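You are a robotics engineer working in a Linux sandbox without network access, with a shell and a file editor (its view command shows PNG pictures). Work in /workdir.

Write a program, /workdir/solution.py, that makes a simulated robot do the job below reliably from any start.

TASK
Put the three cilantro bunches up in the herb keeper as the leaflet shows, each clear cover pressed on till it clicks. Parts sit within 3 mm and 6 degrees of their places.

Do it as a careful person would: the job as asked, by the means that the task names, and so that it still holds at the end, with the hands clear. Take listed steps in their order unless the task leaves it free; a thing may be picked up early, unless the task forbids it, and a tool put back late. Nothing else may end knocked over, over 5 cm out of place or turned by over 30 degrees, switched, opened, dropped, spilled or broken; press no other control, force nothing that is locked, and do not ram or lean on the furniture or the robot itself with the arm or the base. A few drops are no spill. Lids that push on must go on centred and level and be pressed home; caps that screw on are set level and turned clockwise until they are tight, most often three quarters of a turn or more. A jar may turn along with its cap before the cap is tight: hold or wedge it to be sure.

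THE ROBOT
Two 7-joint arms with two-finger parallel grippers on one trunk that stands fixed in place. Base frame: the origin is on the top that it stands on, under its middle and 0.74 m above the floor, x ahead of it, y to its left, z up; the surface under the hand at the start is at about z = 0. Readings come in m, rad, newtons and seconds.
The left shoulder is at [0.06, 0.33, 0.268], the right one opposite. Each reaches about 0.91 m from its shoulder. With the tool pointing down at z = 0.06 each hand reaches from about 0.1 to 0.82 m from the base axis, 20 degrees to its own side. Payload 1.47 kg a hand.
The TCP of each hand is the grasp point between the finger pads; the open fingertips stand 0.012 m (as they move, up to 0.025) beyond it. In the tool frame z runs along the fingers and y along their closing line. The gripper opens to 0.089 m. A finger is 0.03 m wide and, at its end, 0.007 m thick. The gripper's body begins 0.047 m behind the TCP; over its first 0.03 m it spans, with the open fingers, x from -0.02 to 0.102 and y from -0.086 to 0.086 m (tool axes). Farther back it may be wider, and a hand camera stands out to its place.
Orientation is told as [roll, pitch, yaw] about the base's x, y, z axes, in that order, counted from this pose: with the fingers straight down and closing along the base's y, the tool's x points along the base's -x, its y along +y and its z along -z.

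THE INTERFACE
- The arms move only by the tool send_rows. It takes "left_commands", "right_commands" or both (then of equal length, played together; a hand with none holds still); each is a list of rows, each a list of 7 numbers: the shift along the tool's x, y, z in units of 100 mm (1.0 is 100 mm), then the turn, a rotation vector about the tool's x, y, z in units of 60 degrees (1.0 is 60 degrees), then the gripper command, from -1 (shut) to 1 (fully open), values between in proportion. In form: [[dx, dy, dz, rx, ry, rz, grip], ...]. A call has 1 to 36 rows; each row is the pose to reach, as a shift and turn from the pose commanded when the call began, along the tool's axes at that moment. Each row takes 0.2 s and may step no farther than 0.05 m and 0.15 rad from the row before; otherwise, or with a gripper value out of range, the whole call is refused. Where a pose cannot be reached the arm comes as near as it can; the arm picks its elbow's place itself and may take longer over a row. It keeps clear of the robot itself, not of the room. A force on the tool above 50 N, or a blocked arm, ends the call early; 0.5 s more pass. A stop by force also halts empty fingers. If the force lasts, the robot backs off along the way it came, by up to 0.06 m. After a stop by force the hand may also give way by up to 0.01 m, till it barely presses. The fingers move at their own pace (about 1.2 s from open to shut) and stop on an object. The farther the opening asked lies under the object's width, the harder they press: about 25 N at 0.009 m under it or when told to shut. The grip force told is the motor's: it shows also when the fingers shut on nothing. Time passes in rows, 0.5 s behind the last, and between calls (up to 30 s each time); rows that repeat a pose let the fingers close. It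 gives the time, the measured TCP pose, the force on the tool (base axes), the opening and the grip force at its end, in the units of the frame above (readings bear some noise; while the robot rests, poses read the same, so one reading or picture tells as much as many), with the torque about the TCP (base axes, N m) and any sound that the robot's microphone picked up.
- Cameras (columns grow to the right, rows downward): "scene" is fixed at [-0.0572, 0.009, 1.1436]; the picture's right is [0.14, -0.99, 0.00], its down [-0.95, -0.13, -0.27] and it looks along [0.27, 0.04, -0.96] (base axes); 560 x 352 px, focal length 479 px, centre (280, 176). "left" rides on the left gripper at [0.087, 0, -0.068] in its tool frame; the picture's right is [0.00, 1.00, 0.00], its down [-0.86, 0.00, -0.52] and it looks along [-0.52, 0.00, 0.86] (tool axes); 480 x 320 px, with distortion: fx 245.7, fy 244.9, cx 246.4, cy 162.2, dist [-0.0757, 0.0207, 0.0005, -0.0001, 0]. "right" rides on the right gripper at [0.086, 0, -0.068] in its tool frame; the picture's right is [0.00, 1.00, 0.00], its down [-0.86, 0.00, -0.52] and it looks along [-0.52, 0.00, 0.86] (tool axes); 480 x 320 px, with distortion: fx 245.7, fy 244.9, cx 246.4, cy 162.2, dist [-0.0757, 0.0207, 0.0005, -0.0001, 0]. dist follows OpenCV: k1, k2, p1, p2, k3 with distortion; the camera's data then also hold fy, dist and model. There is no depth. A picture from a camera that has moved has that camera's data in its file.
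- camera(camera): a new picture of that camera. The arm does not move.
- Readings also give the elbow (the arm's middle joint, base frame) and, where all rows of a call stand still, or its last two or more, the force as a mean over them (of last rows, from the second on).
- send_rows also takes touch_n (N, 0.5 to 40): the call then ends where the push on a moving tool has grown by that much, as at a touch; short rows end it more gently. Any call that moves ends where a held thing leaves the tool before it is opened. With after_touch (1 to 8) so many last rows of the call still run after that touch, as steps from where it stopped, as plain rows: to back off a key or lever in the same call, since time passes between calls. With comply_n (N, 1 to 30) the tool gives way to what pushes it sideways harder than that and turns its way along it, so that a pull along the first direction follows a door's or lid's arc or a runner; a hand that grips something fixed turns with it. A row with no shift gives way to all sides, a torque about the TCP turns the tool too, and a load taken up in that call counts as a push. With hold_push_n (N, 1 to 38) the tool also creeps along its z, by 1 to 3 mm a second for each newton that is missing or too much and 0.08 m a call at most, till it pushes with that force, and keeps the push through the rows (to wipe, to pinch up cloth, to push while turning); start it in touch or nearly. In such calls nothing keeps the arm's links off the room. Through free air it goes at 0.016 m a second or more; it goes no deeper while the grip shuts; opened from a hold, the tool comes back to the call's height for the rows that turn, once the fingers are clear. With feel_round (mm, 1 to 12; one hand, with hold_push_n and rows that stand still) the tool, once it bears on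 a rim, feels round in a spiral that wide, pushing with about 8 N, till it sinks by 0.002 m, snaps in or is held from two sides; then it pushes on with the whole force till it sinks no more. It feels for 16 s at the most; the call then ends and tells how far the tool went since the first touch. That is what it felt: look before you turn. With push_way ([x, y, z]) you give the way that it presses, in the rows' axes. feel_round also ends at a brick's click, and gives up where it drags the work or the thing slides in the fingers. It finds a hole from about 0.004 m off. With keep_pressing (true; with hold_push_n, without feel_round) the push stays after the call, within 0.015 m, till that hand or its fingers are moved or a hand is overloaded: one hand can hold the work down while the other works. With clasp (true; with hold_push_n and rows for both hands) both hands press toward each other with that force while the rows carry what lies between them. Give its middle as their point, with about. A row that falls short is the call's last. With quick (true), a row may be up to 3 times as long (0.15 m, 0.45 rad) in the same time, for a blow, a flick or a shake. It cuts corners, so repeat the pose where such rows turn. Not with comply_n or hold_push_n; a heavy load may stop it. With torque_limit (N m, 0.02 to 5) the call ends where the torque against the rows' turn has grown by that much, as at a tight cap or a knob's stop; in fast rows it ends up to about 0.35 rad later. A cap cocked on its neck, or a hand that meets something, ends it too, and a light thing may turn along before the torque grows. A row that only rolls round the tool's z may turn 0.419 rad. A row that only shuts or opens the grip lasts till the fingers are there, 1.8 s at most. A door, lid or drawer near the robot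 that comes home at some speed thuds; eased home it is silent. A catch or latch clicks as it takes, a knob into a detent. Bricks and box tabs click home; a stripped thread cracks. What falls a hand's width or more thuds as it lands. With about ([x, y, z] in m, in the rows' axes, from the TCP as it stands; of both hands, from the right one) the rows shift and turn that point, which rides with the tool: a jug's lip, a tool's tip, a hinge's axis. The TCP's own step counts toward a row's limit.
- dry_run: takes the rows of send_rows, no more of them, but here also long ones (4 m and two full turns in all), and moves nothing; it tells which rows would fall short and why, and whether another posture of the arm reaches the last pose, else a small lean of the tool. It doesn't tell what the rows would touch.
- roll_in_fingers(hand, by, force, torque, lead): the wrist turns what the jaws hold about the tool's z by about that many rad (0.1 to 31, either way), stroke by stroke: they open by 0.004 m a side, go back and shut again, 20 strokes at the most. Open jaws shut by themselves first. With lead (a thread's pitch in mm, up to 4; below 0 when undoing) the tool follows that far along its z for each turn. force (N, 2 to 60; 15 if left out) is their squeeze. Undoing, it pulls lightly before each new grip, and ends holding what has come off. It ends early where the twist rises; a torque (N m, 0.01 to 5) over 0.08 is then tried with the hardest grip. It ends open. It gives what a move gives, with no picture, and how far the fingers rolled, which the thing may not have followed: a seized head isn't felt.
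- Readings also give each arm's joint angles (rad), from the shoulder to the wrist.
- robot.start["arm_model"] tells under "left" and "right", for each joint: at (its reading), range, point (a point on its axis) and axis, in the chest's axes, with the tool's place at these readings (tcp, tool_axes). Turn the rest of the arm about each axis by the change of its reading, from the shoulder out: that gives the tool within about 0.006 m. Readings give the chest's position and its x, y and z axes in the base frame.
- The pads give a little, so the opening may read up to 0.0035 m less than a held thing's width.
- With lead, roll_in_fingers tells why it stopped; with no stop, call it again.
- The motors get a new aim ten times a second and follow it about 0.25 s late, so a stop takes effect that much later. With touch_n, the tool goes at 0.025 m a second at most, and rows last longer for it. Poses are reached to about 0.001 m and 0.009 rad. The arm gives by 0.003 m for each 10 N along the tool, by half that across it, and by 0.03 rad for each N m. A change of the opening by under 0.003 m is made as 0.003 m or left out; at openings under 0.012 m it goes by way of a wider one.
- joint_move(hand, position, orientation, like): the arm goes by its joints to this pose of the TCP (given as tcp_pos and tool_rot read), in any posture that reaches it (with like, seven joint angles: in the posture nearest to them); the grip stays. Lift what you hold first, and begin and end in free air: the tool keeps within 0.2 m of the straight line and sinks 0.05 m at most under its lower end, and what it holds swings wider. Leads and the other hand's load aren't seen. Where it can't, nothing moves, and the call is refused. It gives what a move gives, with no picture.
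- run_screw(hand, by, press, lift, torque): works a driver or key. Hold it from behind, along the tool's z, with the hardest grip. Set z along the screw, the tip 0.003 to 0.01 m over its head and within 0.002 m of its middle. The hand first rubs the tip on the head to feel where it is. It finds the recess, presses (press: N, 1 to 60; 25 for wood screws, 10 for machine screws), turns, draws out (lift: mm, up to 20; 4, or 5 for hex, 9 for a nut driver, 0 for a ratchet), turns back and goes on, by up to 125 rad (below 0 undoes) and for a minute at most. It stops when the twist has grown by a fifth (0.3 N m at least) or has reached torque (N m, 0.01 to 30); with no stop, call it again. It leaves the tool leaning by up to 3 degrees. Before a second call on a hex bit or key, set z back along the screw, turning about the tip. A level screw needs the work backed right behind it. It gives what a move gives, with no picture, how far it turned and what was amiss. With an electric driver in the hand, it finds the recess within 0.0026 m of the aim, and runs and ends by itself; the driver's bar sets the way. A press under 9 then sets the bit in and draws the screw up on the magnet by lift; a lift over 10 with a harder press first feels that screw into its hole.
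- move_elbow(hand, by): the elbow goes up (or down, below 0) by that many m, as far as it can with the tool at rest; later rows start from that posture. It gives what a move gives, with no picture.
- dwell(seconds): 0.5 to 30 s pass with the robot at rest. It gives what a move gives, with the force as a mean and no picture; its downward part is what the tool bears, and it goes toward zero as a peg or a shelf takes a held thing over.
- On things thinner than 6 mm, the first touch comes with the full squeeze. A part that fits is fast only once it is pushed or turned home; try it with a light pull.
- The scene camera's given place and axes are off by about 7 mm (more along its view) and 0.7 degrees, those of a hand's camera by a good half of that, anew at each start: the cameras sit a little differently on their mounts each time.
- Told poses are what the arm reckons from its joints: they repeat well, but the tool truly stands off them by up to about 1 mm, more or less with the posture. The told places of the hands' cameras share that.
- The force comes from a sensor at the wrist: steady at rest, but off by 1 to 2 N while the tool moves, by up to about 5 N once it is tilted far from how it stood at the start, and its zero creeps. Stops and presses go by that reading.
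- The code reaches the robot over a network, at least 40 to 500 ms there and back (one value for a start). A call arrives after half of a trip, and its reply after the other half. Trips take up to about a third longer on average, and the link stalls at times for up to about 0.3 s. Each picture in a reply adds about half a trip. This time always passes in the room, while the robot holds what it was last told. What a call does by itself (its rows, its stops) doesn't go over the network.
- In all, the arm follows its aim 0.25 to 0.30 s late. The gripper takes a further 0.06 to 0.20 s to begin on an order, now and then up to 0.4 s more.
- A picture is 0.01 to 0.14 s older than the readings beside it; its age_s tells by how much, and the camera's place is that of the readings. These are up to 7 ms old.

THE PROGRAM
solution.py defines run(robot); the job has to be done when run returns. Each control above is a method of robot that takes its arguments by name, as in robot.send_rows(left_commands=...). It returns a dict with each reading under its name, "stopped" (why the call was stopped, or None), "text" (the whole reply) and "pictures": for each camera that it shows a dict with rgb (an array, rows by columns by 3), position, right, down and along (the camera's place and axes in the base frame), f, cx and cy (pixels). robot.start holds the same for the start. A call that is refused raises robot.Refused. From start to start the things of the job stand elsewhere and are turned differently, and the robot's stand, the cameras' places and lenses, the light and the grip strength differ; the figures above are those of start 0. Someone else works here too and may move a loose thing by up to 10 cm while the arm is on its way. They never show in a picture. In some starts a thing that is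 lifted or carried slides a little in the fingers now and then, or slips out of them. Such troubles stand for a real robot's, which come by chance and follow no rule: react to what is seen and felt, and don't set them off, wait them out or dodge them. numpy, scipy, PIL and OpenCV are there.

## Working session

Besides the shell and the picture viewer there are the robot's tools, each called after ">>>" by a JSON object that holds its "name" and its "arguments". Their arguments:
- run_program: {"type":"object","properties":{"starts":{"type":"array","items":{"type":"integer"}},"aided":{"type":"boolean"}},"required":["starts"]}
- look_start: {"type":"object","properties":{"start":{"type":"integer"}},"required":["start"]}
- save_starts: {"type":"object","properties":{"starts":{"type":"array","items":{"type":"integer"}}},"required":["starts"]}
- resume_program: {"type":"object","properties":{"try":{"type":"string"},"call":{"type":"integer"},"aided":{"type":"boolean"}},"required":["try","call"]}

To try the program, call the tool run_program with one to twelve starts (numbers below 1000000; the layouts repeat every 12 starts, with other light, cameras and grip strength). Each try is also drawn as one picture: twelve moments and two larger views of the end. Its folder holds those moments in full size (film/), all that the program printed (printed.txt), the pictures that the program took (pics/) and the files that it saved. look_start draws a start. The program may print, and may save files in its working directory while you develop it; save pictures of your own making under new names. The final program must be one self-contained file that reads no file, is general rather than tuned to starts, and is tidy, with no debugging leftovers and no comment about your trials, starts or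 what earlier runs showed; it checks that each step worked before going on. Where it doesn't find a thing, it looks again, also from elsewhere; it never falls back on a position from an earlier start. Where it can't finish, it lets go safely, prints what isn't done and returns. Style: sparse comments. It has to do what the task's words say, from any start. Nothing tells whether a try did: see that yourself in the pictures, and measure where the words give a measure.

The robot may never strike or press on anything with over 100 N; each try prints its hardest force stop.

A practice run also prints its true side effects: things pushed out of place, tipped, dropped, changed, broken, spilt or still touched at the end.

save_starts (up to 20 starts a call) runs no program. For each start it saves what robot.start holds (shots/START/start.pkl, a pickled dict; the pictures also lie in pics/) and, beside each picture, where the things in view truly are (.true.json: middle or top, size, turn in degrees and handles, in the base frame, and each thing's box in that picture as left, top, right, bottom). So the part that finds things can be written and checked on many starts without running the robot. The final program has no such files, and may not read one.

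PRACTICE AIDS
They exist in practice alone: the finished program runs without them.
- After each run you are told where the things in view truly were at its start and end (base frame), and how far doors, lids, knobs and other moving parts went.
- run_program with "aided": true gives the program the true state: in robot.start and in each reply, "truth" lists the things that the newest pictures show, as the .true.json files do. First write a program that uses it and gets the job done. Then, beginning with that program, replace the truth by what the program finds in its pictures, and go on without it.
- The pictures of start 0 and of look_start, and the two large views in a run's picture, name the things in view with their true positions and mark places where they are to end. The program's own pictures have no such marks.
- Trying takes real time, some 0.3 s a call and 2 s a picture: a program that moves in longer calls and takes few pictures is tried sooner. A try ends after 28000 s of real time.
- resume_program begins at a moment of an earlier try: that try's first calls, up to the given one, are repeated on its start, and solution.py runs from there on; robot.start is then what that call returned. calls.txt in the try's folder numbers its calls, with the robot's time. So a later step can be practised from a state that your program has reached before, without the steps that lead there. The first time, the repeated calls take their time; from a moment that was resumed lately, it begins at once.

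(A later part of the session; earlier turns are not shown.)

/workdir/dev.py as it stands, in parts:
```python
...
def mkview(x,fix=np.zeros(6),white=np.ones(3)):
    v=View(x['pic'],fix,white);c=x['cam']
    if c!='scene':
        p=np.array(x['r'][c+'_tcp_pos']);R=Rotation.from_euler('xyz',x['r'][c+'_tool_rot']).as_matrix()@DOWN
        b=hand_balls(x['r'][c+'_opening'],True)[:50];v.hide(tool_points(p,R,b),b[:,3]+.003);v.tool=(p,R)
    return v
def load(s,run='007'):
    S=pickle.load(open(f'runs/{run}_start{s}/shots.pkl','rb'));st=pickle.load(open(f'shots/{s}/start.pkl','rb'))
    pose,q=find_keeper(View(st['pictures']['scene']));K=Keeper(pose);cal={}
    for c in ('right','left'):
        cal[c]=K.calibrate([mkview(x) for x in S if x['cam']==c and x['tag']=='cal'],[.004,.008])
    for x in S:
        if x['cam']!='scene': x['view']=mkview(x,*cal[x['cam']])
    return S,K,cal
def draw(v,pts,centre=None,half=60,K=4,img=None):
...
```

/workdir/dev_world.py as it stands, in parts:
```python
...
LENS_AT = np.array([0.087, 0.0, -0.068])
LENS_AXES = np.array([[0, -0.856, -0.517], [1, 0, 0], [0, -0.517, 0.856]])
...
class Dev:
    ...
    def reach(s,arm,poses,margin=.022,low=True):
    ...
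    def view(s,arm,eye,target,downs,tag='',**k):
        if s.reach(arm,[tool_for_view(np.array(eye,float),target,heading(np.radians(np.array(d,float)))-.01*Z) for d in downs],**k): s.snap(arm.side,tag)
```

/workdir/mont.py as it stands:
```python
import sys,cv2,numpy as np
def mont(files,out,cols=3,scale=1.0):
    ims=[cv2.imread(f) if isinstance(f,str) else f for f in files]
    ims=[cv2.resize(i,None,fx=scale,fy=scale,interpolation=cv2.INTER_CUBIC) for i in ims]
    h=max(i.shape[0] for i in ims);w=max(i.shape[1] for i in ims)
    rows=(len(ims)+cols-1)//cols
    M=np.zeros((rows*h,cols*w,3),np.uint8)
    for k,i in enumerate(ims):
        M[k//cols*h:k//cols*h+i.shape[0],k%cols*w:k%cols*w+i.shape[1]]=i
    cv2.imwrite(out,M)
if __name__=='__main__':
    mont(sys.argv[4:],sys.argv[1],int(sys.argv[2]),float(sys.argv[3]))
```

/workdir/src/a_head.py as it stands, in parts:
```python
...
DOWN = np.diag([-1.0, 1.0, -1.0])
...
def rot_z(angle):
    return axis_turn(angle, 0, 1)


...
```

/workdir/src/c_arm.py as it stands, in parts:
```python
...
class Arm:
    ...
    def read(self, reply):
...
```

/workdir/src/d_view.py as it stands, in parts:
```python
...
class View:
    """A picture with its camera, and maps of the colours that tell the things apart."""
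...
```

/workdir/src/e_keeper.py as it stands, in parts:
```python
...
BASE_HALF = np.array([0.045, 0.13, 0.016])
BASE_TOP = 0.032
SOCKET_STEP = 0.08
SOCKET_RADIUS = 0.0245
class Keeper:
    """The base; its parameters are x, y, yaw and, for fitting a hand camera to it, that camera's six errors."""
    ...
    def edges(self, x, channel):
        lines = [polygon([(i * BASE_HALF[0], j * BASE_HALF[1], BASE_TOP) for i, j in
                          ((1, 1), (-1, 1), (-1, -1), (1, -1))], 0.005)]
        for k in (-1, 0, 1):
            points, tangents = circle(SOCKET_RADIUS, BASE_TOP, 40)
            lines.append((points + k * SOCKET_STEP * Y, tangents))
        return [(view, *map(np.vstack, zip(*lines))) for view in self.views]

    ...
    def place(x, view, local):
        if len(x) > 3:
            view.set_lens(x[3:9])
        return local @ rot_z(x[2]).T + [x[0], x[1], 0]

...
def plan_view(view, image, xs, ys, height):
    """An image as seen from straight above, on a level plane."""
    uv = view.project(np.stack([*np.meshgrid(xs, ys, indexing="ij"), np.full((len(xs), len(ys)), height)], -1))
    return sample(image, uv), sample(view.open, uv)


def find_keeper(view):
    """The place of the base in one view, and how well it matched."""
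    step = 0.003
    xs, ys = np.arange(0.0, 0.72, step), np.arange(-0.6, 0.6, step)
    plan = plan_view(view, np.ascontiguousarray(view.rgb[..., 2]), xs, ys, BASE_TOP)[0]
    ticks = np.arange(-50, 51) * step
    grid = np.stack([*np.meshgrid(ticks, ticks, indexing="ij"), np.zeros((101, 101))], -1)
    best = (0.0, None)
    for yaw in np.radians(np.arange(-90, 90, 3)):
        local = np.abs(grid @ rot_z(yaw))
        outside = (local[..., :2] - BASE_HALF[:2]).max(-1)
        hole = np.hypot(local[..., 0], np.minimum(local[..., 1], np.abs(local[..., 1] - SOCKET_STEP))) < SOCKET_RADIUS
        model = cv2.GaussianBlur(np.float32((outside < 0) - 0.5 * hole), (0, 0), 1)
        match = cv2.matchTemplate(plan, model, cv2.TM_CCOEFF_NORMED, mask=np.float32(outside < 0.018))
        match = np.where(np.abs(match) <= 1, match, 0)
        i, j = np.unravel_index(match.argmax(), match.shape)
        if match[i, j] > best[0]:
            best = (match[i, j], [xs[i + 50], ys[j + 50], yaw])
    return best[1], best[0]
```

View /workdir/v/a.png

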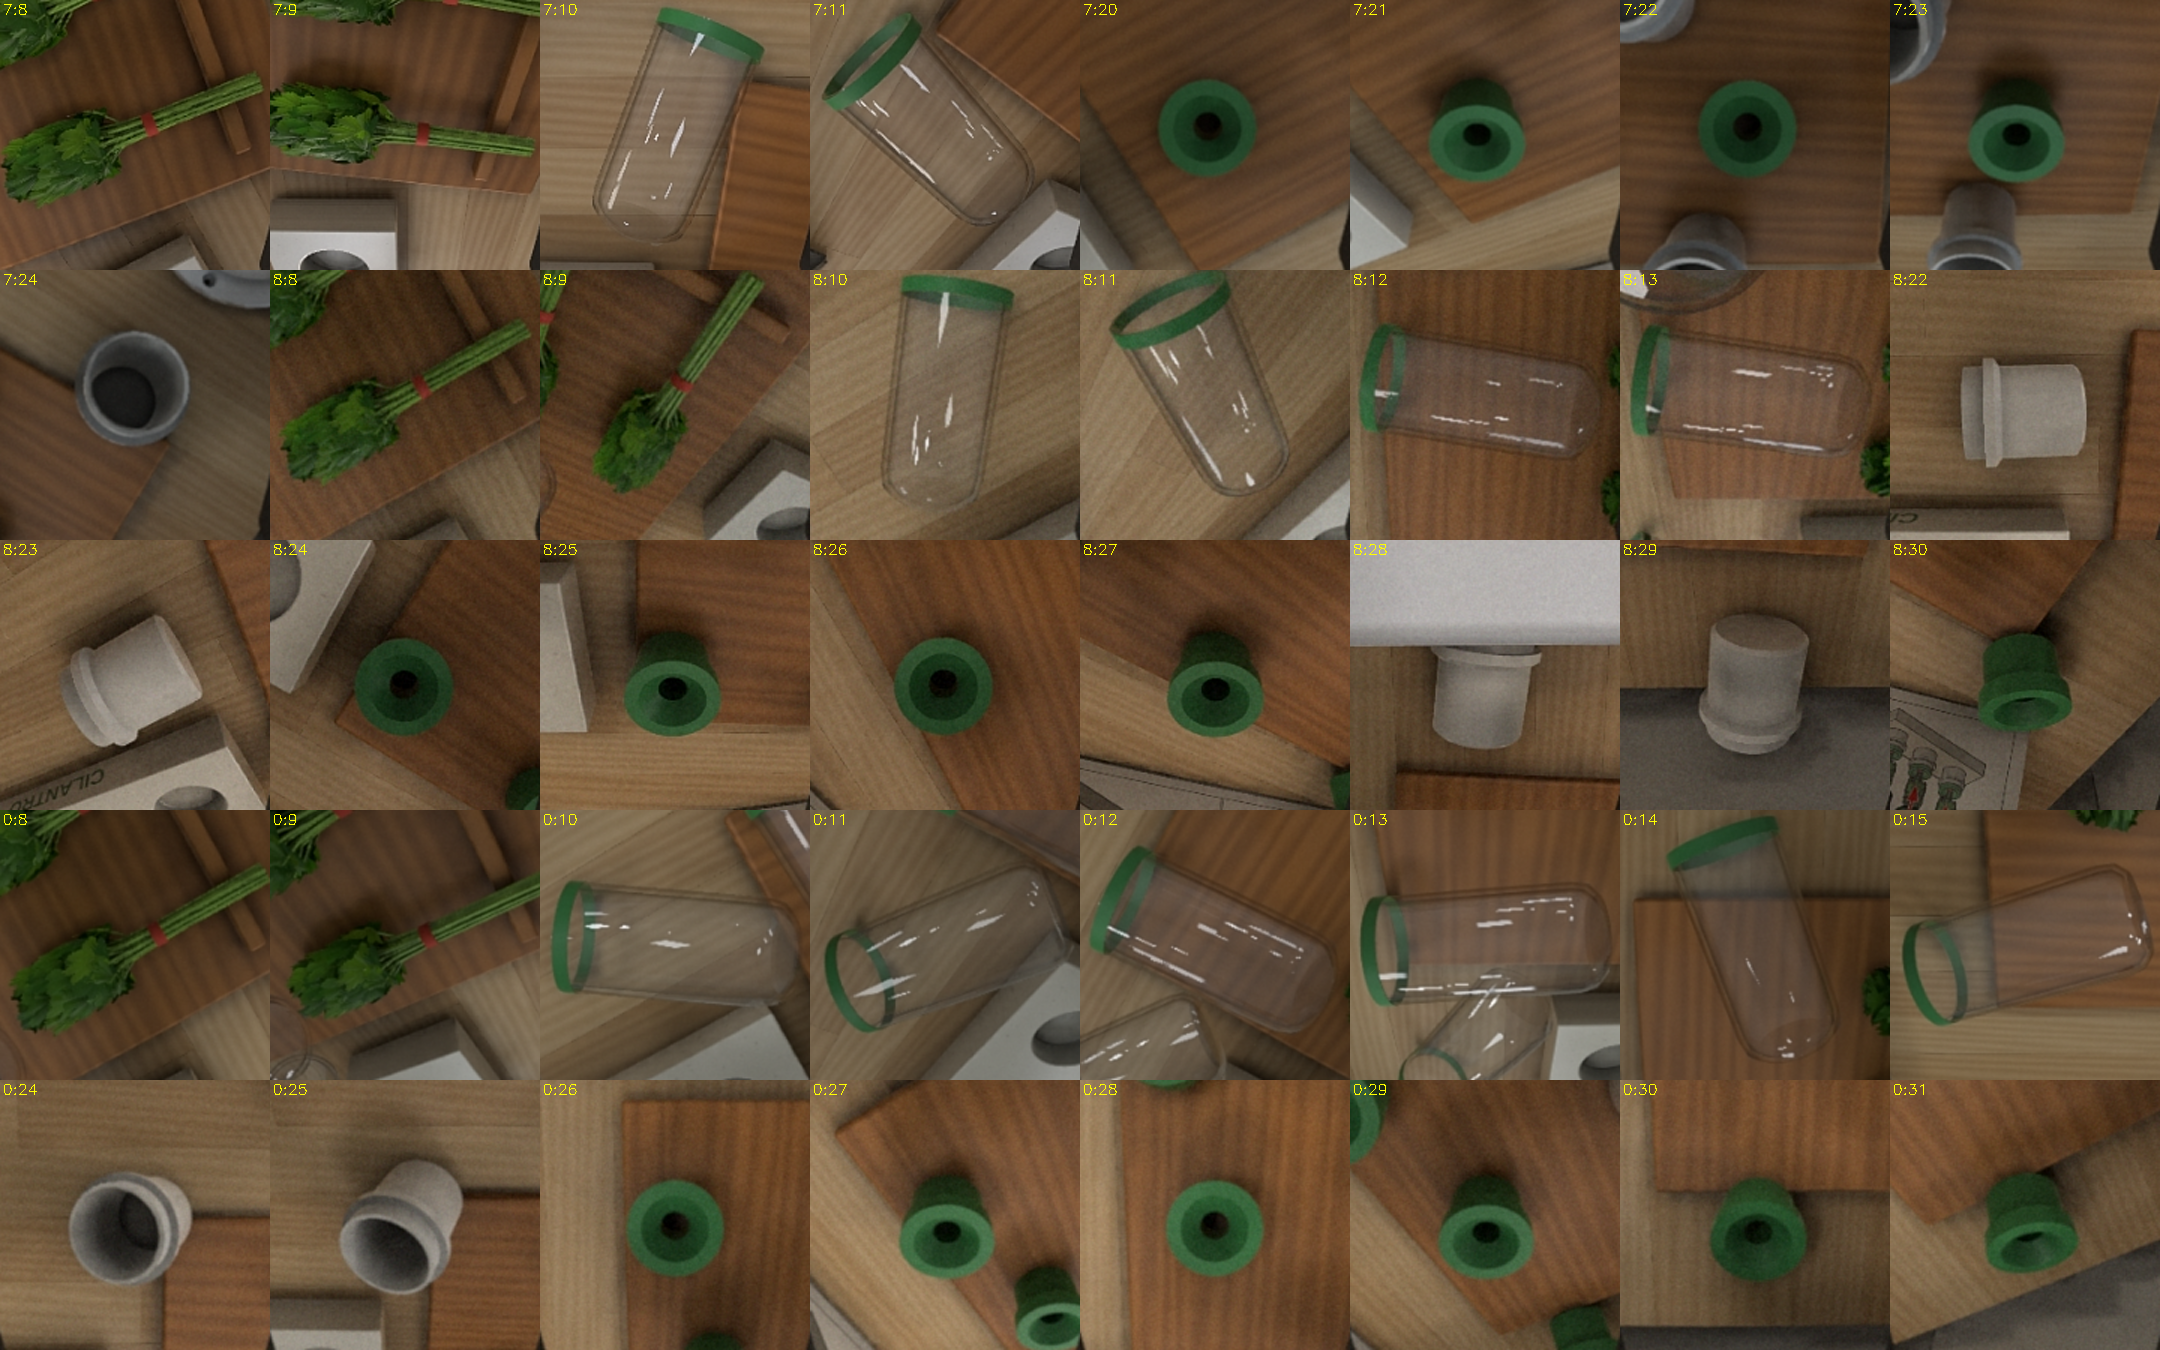

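```bash
cd /workdir; python3 - <<'E'
s=open('src/e_keeper.py').read()
a=s.index('def find_keeper');
s=s[:a]+'''def find_keeper(view, near, reach, yaws):
    """The place of the base in one view, and how well it matched."""
    step, half = 0.004, 39
    xs, ys = (near[k] + np.arange(-reach[k] - half * step, reach[k] + (half + 1) * step, step) for k in (0, 1))
    plan = plan_view(view, np.ascontiguousarray(view.rgb[..., 2]), xs, ys, BASE_TOP)[0]
    ticks = np.arange(-half, half + 1) * step
    grid = np.stack(np.meshgrid(ticks, ticks, [0.0], indexing="ij"), -1)[:, :, 0]
    best = (None, 0.0)
    for yaw in yaws:
        local = np.abs(grid @ rot_z(yaw))
        outside = (local[..., :2] - BASE_HALF[:2]).max(-1)
        hole = np.hypot(local[..., 0], np.minimum(local[..., 1], np.abs(local[..., 1] - SOCKET_STEP))) < SOCKET_RADIUS
        model = cv2.GaussianBlur(np.float32((outside < 0) - 0.5 * hole), (0, 0), 0.8)
        match = cv2.matchTemplate(plan, model, cv2.TM_CCOEFF_NORMED, mask=np.float32(outside < 0.018))
        match = np.where(np.abs(match) <= 1, match, 0)
        i, j = np.unravel_index(match.argmax(), match.shape)
        if match[i, j] > best[1]:
            best = (np.array([xs[i + half], ys[j + half], yaw]), float(match[i, j]))
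    return best


'''
open('src/e_keeper.py','w').write(s)
s=open('dev.py').read()
s=s.replace("""p=np.array(x['r'][c+'_tcp_pos']);R=Rotation.from_euler('xyz',x['r'][c+'_tool_rot']).as_matrix()@DOWN""","R=v.told_axes@LENS_AXES.T;p=v.told_eye-R@LENS_AT")
s=s.replace("x['r'][c+'_opening']","x.get('opening',.0888)")
s=s.replace("pose,q=find_keeper(View(st['pictures']['scene']));K=Keeper(pose);cal={}","pose,q=find_keeper(View(st['pictures']['scene']),[.35,0],[.15,.2],np.radians([-3,0,3]));pose,q=find_keeper(mkview(S[0]),pose,[.04,.04],pose[2]+np.radians([-4,-2,0,2,4]));K=Keeper(pose);cal={}")
open('dev.py','w').write(s)
E
cat > t.py <<'E'
exec(open('dev.py').read())
print(LENS_AXES)
for s in (0,1,2,5,7,8):
    S,K,cal=load(s)
    if s==5:
        mont([draw(v,K.place(K.pose,v,p),K=1.8,img=v.rgb*(.5+.5*v.open[...,None])) for v,p,t in K.edges(0,0)][:2],'v/a.png',2)
E
python3 t.py
```

```text
[[ 0.     -0.8559 -0.5172]
 [ 1.      0.      0.    ]
 [ 0.     -0.5172  0.8559]]
calibrate [0.2998, 0.0277, 0.0089, -0.0036, 0.001, 0.0024, 0.0039, 0.0065, -0.0035] 0.6544 [146.875, 147.0, 138.13180541992188]
calibrate [0.301, 0.0259, 0.0062, -0.0003, -0.0039, -0.006, 0.0021, 0.0002, -0.0025] 0.6778 [165.08790588378906, 159.42190551757812, 144.21969604492188]
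calibrate [0.35, -0.0736, -0.002, 0.0022, -0.0006, -0.0001, -0.0005, -0.0021, 0.0014] 0.6456 [152.18460083007812, 144.9062042236328, 126.9531021118164]
calibrate [0.3496, -0.074, 0.0013, 0.0029, -0.0013, -0.0033, -0.0024, 0.0094, -0.0027] 0.6512 [157.17970275878906, 158.77340698242188, 143.37449645996094]
calibrate [0.2998, -0.0226, 0.0059, -0.0039, 0.0005, -0.0042, 0.0002, 0.0024, -0.0049] 0.7065 [164.73489379882812, 162.88479614257812, 143.07420349121094]
calibrate [0.3, -0.0248, 0.0018, -0.0027, -0.0009, -0.0029, 0.0063, 0.0042, 0.0061] 0.6909 [189.220703125, 183.30419921875, 164.65919494628906]
calibrate [0.2999, -0.075, 0.0031, 0.0002, 0.0033, -0.016, 0.0044, 0.0062, 0.0] 0.6544 [141.53030395507812, 149.6562042236328, 146.125]
calibrate [0.2988, -0.0747, 0.0057, -0.0023, -0.0046, 0.0003, 0.0112, 0.0085, -0.0064] 0.6554 [135.8607940673828, 134.19920349121094, 126.34819793701172]
calibrate [0.3489, -0.0742, 0.0017, 0.0017, 0.0013, -0.0055, -0.0001, 0.0031, -0.0005] 0.6627 [144.9687957763672, 142.57420349121094, 139.4541015625]
calibrate [0.3485, -0.0739, 0.0178, 0.0005, 0.006, -0.0073, -0.0011, 0.0118, -0.0114] 0.6528 [145.27830505371094, 146.02200317382812, 140.78469848632812]
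calibrate [0.3509, -0.0733, 0.0009, 0.0004, 0.0014, -0.0044, -0.0136, 0.0012, 0.0016] 0.62 [145.8105926513672, 143.23440551757812, 134.51370239257812]
calibrate [0.3504, -0.073, 0.0051, 0.0002, -0.0018, -0.0041, 0.0066, 0.0028, 0.0024] 0.6255 [148.904296875, 139.39599609375, 124.81790161132812]
```

```bash
cd /workdir && ls && wc -l src/*.py && cat src/a_head.py src/b_kin.py
```

```text
dev.py
dev_world.py
e1.py
e2.py
e3.py
e4.py
k0.py
kin0.py
kin1.py
lib0.py
log.txt
mk.sh
mont.py
ov.py
pics
rect.py
runs
shots
solution.py
src
start0
t.py
v
   69 src/a_head.py
  264 src/b_kin.py
   76 src/c_arm.py
  147 src/d_view.py
   87 src/e_keeper.py
  643 total
"""Puts three cilantro bunches up in the herb keeper: cups, stem holders, bunches, covers."""
import cv2
import numpy as np
from scipy import ndimage
from scipy.spatial.transform import Rotation

X, Y, Z = np.eye(3)
DOWN = np.diag([-1.0, 1.0, -1.0])
MIRROR = np.diag([1.0, -1.0, 1.0])
SIDES = ("left", "right")


class Trouble(Exception):
    """A step did not work out."""


def norm(v):
    return np.linalg.norm(v, axis=-1)


def unit(v):
    return v / np.maximum(norm(v), 1e-12)[..., None]


def turn(rotvec):
    return Rotation.from_rotvec(rotvec).as_matrix()


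def rotvec(R):
    return Rotation.from_matrix(R).as_rotvec()


def axis_turn(angle, i, j):
    angle = np.asarray(angle, float)
    R = np.zeros(angle.shape + (3, 3))
    R[..., 3 - i - j, 3 - i - j] = 1
    R[..., i, i] = R[..., j, j] = np.cos(angle)
    R[..., j, i] = np.sin(angle)
    R[..., i, j] = -R[..., j, i]
    return R


def rot_z(angle):
    return axis_turn(angle, 0, 1)


def rot_y(angle):
    return axis_turn(angle, 2, 0)


def heading(angle):
    return np.stack([np.cos(angle), np.sin(angle), 0 * angle], -1)


def angle_between(a, b):
    return np.arccos(np.clip((a * b).sum(-1), -1, 1))


def swing(a, b):
    """The shortest turn that takes direction a to b."""
    return turn(unit(np.cross(a, b)) * angle_between(a, b))


def frame_about(axis):
    """Axes (as columns) whose z is the given one."""
    x = unit(np.cross(Z if abs(axis[2]) < 0.7 else X, axis))
    return np.stack([x, np.cross(axis, x), axis], -1)


# ---------------------------------------------------------------- arm model

SHOULDER = np.array([0.06, -0.33, 0.268])
LINK_STEPS = np.array([[0, 0, 0], [0, 0, 0], [0, 0, .293], [.0525, 0, 0], [-.0775, 0, .3425],
                       [0, 0, 0], [-.076, 0, .097]])
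TOOL_LENGTH = 0.1498
TOOL_TURN = np.diag([-1.0, -1.0, 1.0])
JOINT_LOW = np.array([-3.054, -2.024, -3.054, -0.052, -3.054, -1.658, -3.054])
JOINT_HIGH = np.array([3.054, 2.059, 3.054, 3.159, 3.054, 3.106, 3.054])
FULL_OPENING = 0.0888
LOWEST_ELBOW = 0.34  # the controller lifts an elbow that is asked to be lower
LINK_CAPSULES = [  # frame, ends, radius; of the right arm, the left one is its mirror image
    (0, (0, 0, -.22), (0, 0, -.10), .052), (0, (0, -.015, -.03), (0, .07, 0), .053),
    (1, (0, .07, .05), (0, .07, .125), .05), (1, (0, 0, .12), (0, 0, .19), .05),
    (2, (.025, .01, -.05), (.0525, .015, 0), .049), (2, (.0525, -.025, 0), (.0525, -.065, 0), .05),
    (3, (-.04, -.068, .04), (-.0775, -.068, .075), .047), (3, (-.0775, -.005, .075), (-.0775, 0, .19), .045),
    (4, (0, -.03, -.125), (0, -.06, -.04), .037),
    (5, (0, -.055, 0), (0, .015, 0), .043), (5, (-.076, 0, -.022), (-.076, 0, .09), .043)]


def capsule_balls(a, b, radius, step):
    count = int(np.ceil(norm(np.subtract(b, a)) / step)) + 1
    return np.c_[np.linspace(a, b, count), np.full(count, radius)]


LINK_BALLS = np.vstack([capsule_balls(a, b, r, 0.042) for _, a, b, r in LINK_CAPSULES])
LINK_FRAME = np.concatenate([[f] * len(capsule_balls(a, b, r, 0.042)) for f, a, b, r in LINK_CAPSULES])


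def finger_tip(opening):
    """How far the fingertips stand beyond the TCP."""
    return np.sqrt(0.055 ** 2 - (0.0355 - (FULL_OPENING - opening) / 2) ** 2) - 0.030


def hand_balls(opening, fine=False):
    """Balls (x, y, z, radius) in the tool frame that cover fingers, body and camera."""
    tip = finger_tip(opening)
    if fine:
        finger = [(x, r, -back, r) for back, r in ((.004, .004), (.012, .004), (.02, .0045), (.03, .006))
                  for x in np.linspace(r - .015, .015 - r, 4)]
        finger += [(x, out, -back, r) for out, back, r in ((.01, .041, .01), (.018, .051, .01), (.026, .061, .011))
                   for x in (-.006, .006)]
    else:
        finger = [(x, .004, -back, .009) for back in (.007, .025) for x in (-.008, .008)]
        finger += [(0, .012, -.043, .016), (0, .024, -.059, .017)]
    finger = np.array(finger) + [0, opening / 2, tip, 0]
    knuckle = [(0, opening / 4 + .034, -.065, .017), (0, .04, -.088, .02), (0, .02, -.068, .021)]
    half = np.vstack([finger, knuckle])
    body = [(0, 0, -.068, .021), (0, 0, -.1, .038), (0, 0, -.13, .041), (.045, 0, -.112, .012), (.066, 0, -.092, .012),
            (.088, -.008, -.066, .019), (.088, .008, -.066, .019)]
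    return np.vstack([half, half * [1, -1, 1, 1], body])


def link_frames(side, q):
    """Origins and axes of the seven links and of the tool, for any number of postures."""
    q = np.asarray(q, float)
    origin, R = SHOULDER + np.zeros(q.shape[:-1] + (3,)), np.eye(3)
    origins, axes = [], []
    for j in range(7):
        origin = origin + R @ LINK_STEPS[j]
        R = R @ (rot_y if j % 2 else rot_z)(q[..., j])
        origins.append(origin)
        axes.append(R)
    origins = np.stack(origins + [origin + R[..., 2] * TOOL_LENGTH], -2)
    axes = np.stack(axes + [R @ TOOL_TURN], -3)
    if side == "left":
        return origins @ MIRROR, MIRROR @ axes @ MIRROR
    return origins, axes


def tool_pose(side, q):
    origins, axes = link_frames(side, q)
    return origins[..., 7, :], axes[..., 7, :, :]


def link_points(side, origins, axes):
    local = LINK_BALLS[:, :3] @ (MIRROR if side == "left" else np.eye(3))
    return origins[..., LINK_FRAME, :] + (axes[..., LINK_FRAME, :, :] * local[:, None, :]).sum(-1)


def tool_points(p, R, balls):
    return p[..., None, :] + balls[:, :3] @ np.swapaxes(R, -1, -2)


def within_limits(q, margin):
    return ((q > JOINT_LOW + margin) & (q < JOINT_HIGH - margin)).all(-1)


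def all_postures(side, p, R, steps=48):
    """Closed-form solutions for a tool pose, over a sweep of the last joint."""
    if side == "left":
        p, R = p @ MIRROR, MIRROR @ R @ MIRROR
    q7 = np.linspace(-2.85, 2.85, steps)
    R6 = R @ TOOL_TURN @ rot_z(-q7)
    wrist = p - TOOL_LENGTH * R[:, 2] - R6 @ LINK_STEPS[6] - SHOULDER
    reach, way = norm(wrist), unit(wrist)
    upper, fore = LINK_STEPS[2] + LINK_STEPS[3], LINK_STEPS[4]
    found = []
    with np.errstate(invalid="ignore", divide="ignore"):
        bend = (reach ** 2 - upper @ upper - fore @ fore) / (2 * norm(upper) * norm(fore))
        q4 = angle_between(unit(upper), unit(fore)) + np.arccos(bend)
        along = (upper[0] * np.sin(q4) + upper[2] * np.cos(q4) + fore[2]) / reach
        lean = (R6[..., 1] * way).sum(-1)
        u = R6[..., 1] - lean[:, None] * way
        a = -along * lean / norm(u)
        b = np.sqrt(1 - along ** 2 - a ** 2)
        for swivel in (1, -1):
            z4 = along[:, None] * way + a[:, None] * unit(u) + swivel * b[:, None] * np.cross(way, unit(u))
            y4 = unit(np.cross(way, z4))
            R4 = np.stack([np.cross(y4, z4), y4, z4], -1)
            S, W = R4 @ rot_y(-q4), np.swapaxes(R4, 1, 2) @ R6
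            q5 = np.arctan2(-W[:, 0, 1], W[:, 1, 1])
            q6 = (np.arctan2(-W[:, 2, 0], W[:, 2, 2]) + 2.4) % (2 * np.pi) - 2.4
            for s in (1, -1):
                found.append(np.stack([np.arctan2(s * S[:, 1, 2], s * S[:, 0, 2]), s * np.arccos(S[:, 2, 2]),
                                       np.arctan2(s * S[:, 2, 1], -s * S[:, 2, 0]), q4, q5, q6, q7], -1))
    found = np.vstack(found)
    return found[within_limits(found, 0.18)]


def jacobian(side, origins, axes):
    spin = np.stack([axes[..., j, :, 1] if j % 2 else axes[..., j, :, 2] * (-1 if side == "left" else 1)
                     for j in range(7)], -2)
    shift = np.cross(spin, origins[..., 7:, :] - origins[..., :7, :])
    return np.swapaxes(np.concatenate([shift, 0.3 * spin], -1), -1, -2)


def follow(side, q, p, R):
    """The postures that the arm slides into from q when rows take the tool to a nearby pose; nan if none."""
    q = np.array(q, float)
    for _ in range(14):
        origins, axes = link_frames(side, q)
        miss = np.concatenate([p - origins[..., 7, :], 0.3 * rotvec(R @ np.swapaxes(axes[..., 7, :, :], -1, -2))], -1)
        size = norm(miss)[..., None]
        if size.max() < 2e-4:
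            break
        J = jacobian(side, origins, axes)
        step = miss * np.minimum(1, 0.025 / np.maximum(size, 1e-9))
        Jt = np.swapaxes(J, -1, -2)
        q += (Jt @ np.linalg.solve(J @ Jt + 1e-4 * np.eye(6), step[..., None]))[..., 0]
    return np.where(size < 1e-3, q, np.nan)


def self_gap(links, hand, radii):
    """Least gap between parts of one arm that can meet."""
    def gap(a, ra, b, rb):
        square = (a * a).sum(-1)[..., :, None] + (b * b).sum(-1)[..., None, :] - 2 * a @ np.swapaxes(b, -1, -2)
        return (np.sqrt(np.maximum(square, 0)) - ra[:, None] - rb).min((-1, -2))

    def group(low, high):
        pick = (LINK_FRAME >= low) & (LINK_FRAME <= high)
        return links[..., pick, :], LINK_BALLS[pick, 3]

    return np.minimum(gap(*group(0, 1), *group(4, 5)), gap(*group(0, 3), hand, radii))


# ---------------------------------------------------------------- obstacles

class Box:
    def __init__(self, centre, R, half, margin=0.0):
        self.centre, self.R, self.half, self.margin = np.array(centre, float), R, np.array(half, float), margin

    def distance(self, points):
        out = np.abs((points - self.centre) @ self.R) - self.half
        return norm(np.maximum(out, 0)) + np.minimum(out.max(-1), 0) - self.margin


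class Rod:
    """A cylinder with flat ends."""

    def __init__(self, a, b, radius):
        a, b = np.array(a, float), np.array(b, float)
        self.centre, self.axis, self.half, self.radius = (a + b) / 2, unit(b - a), norm(b - a) / 2, radius

    def distance(self, points):
        d = points - self.centre
        along = d @ self.axis
        side = np.sqrt(np.maximum((d * d).sum(-1) - along ** 2, 0)) - self.radius
        end = np.abs(along) - self.half
        return np.hypot(np.maximum(side, 0), np.maximum(end, 0)) + np.minimum(np.maximum(side, end), 0)


class Balls:
    def __init__(self, centres, radii):
        self.centres, self.radii = centres, radii

    def distance(self, points):
        square = (points * points).sum(-1)[..., None] + (self.centres ** 2).sum(-1) - 2 * points @ self.centres.T
        return (np.sqrt(np.maximum(square, 0)) - self.radii).min(-1)


def clearance(obstacles, points, radii):
    gap = np.full(points.shape[:-2], 1.0)
    for obstacle in obstacles:
        gap = np.minimum(gap, (obstacle.distance(points) - radii).min(-1))
    return gap


class Space:
    """What one arm, with its hand as given by balls, has to keep clear of."""

    def __init__(self, side, obstacles, balls):
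        self.side, self.obstacles, self.balls = side, obstacles, balls

    def gaps(self, q):
        """Clearance of the links (also from the arm itself) and of the hand."""
        origins, axes = link_frames(self.side, q)
        links = link_points(self.side, origins, axes)
        hand = tool_points(origins[..., 7, :], axes[..., 7, :, :], self.balls)
        moving = slice(4, None)
        arm = np.minimum(clearance(self.obstacles, links[..., moving, :], LINK_BALLS[moving, 3]),
                         self_gap(links, hand, self.balls[:, 3]) - 0.028)
        arm = np.minimum(arm, origins[..., 3, 2] - LOWEST_ELBOW)
        return arm, clearance(self.obstacles, hand, self.balls[:, 3])

    def gap(self, q):
        return np.minimum(*self.gaps(q))

    def passable(self, a, b, margin):
        """Whether the straight way in joint space is free; near its ends it may be as tight as they are."""
        share = np.linspace(0, 1, int(np.abs(b - a).max() / 0.035) + 3)
        gap = self.gap(a + share[:, None] * (b - a))
        length = np.abs(b - a).max()
        ends = np.minimum(gap[0] - 0.002 + 0.04 * length * share, gap[-1] - 0.002 + 0.04 * length * (1 - share))
        return bool((gap >= np.minimum(margin, ends)).all())

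    def route(self, start, goal, margin=0.022):
        """Postures to pass on a free way from start to goal, or None."""
        if self.passable(start, goal, margin):
            return [goal]
        rng = np.random.default_rng(0)
        trees = [[(start, None)], [(goal, None)]]
        for spread in (0.25, 0.4, 0.6, 0.9, 1.3):
            trial = start + rng.uniform(-0.1, 1.1, (150, 1)) * (goal - start) + rng.normal(0, spread, (150, 7))
            trial = trial[within_limits(trial, 0.2)]
            trial = trial[self.gap(trial) > margin]
            for q in trial[np.argsort(norm(trial - start) + norm(trial - goal))][:45]:
                joined = []
                for tree in trees:
                    near = np.argsort([norm(node[0] - q) for node in tree])[:2]
                    parent = next((tree[i] for i in near if self.passable(tree[i][0], q, margin)), None)
                    if parent is not None:
                        tree.append((q, parent))
                        joined.append(tree[-1])
                if len(joined) == 2:
                    return self.shorten(self.branch(joined[0])[::-1] + self.branch(joined[1])[1:], margin)
        return None

    @staticmethod
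    def branch(node):
        postures = []
        while node is not None:
            postures.append(node[0])
            node = node[1]
        return postures

    def shorten(self, way, margin):
        kept, i = [], 0
        while i < len(way) - 1:
            i = next((j for j in range(len(way) - 1, i + 1, -1) if self.passable(way[i], way[j], margin)), i + 1)
            kept.append(way[i])
        return kept
```

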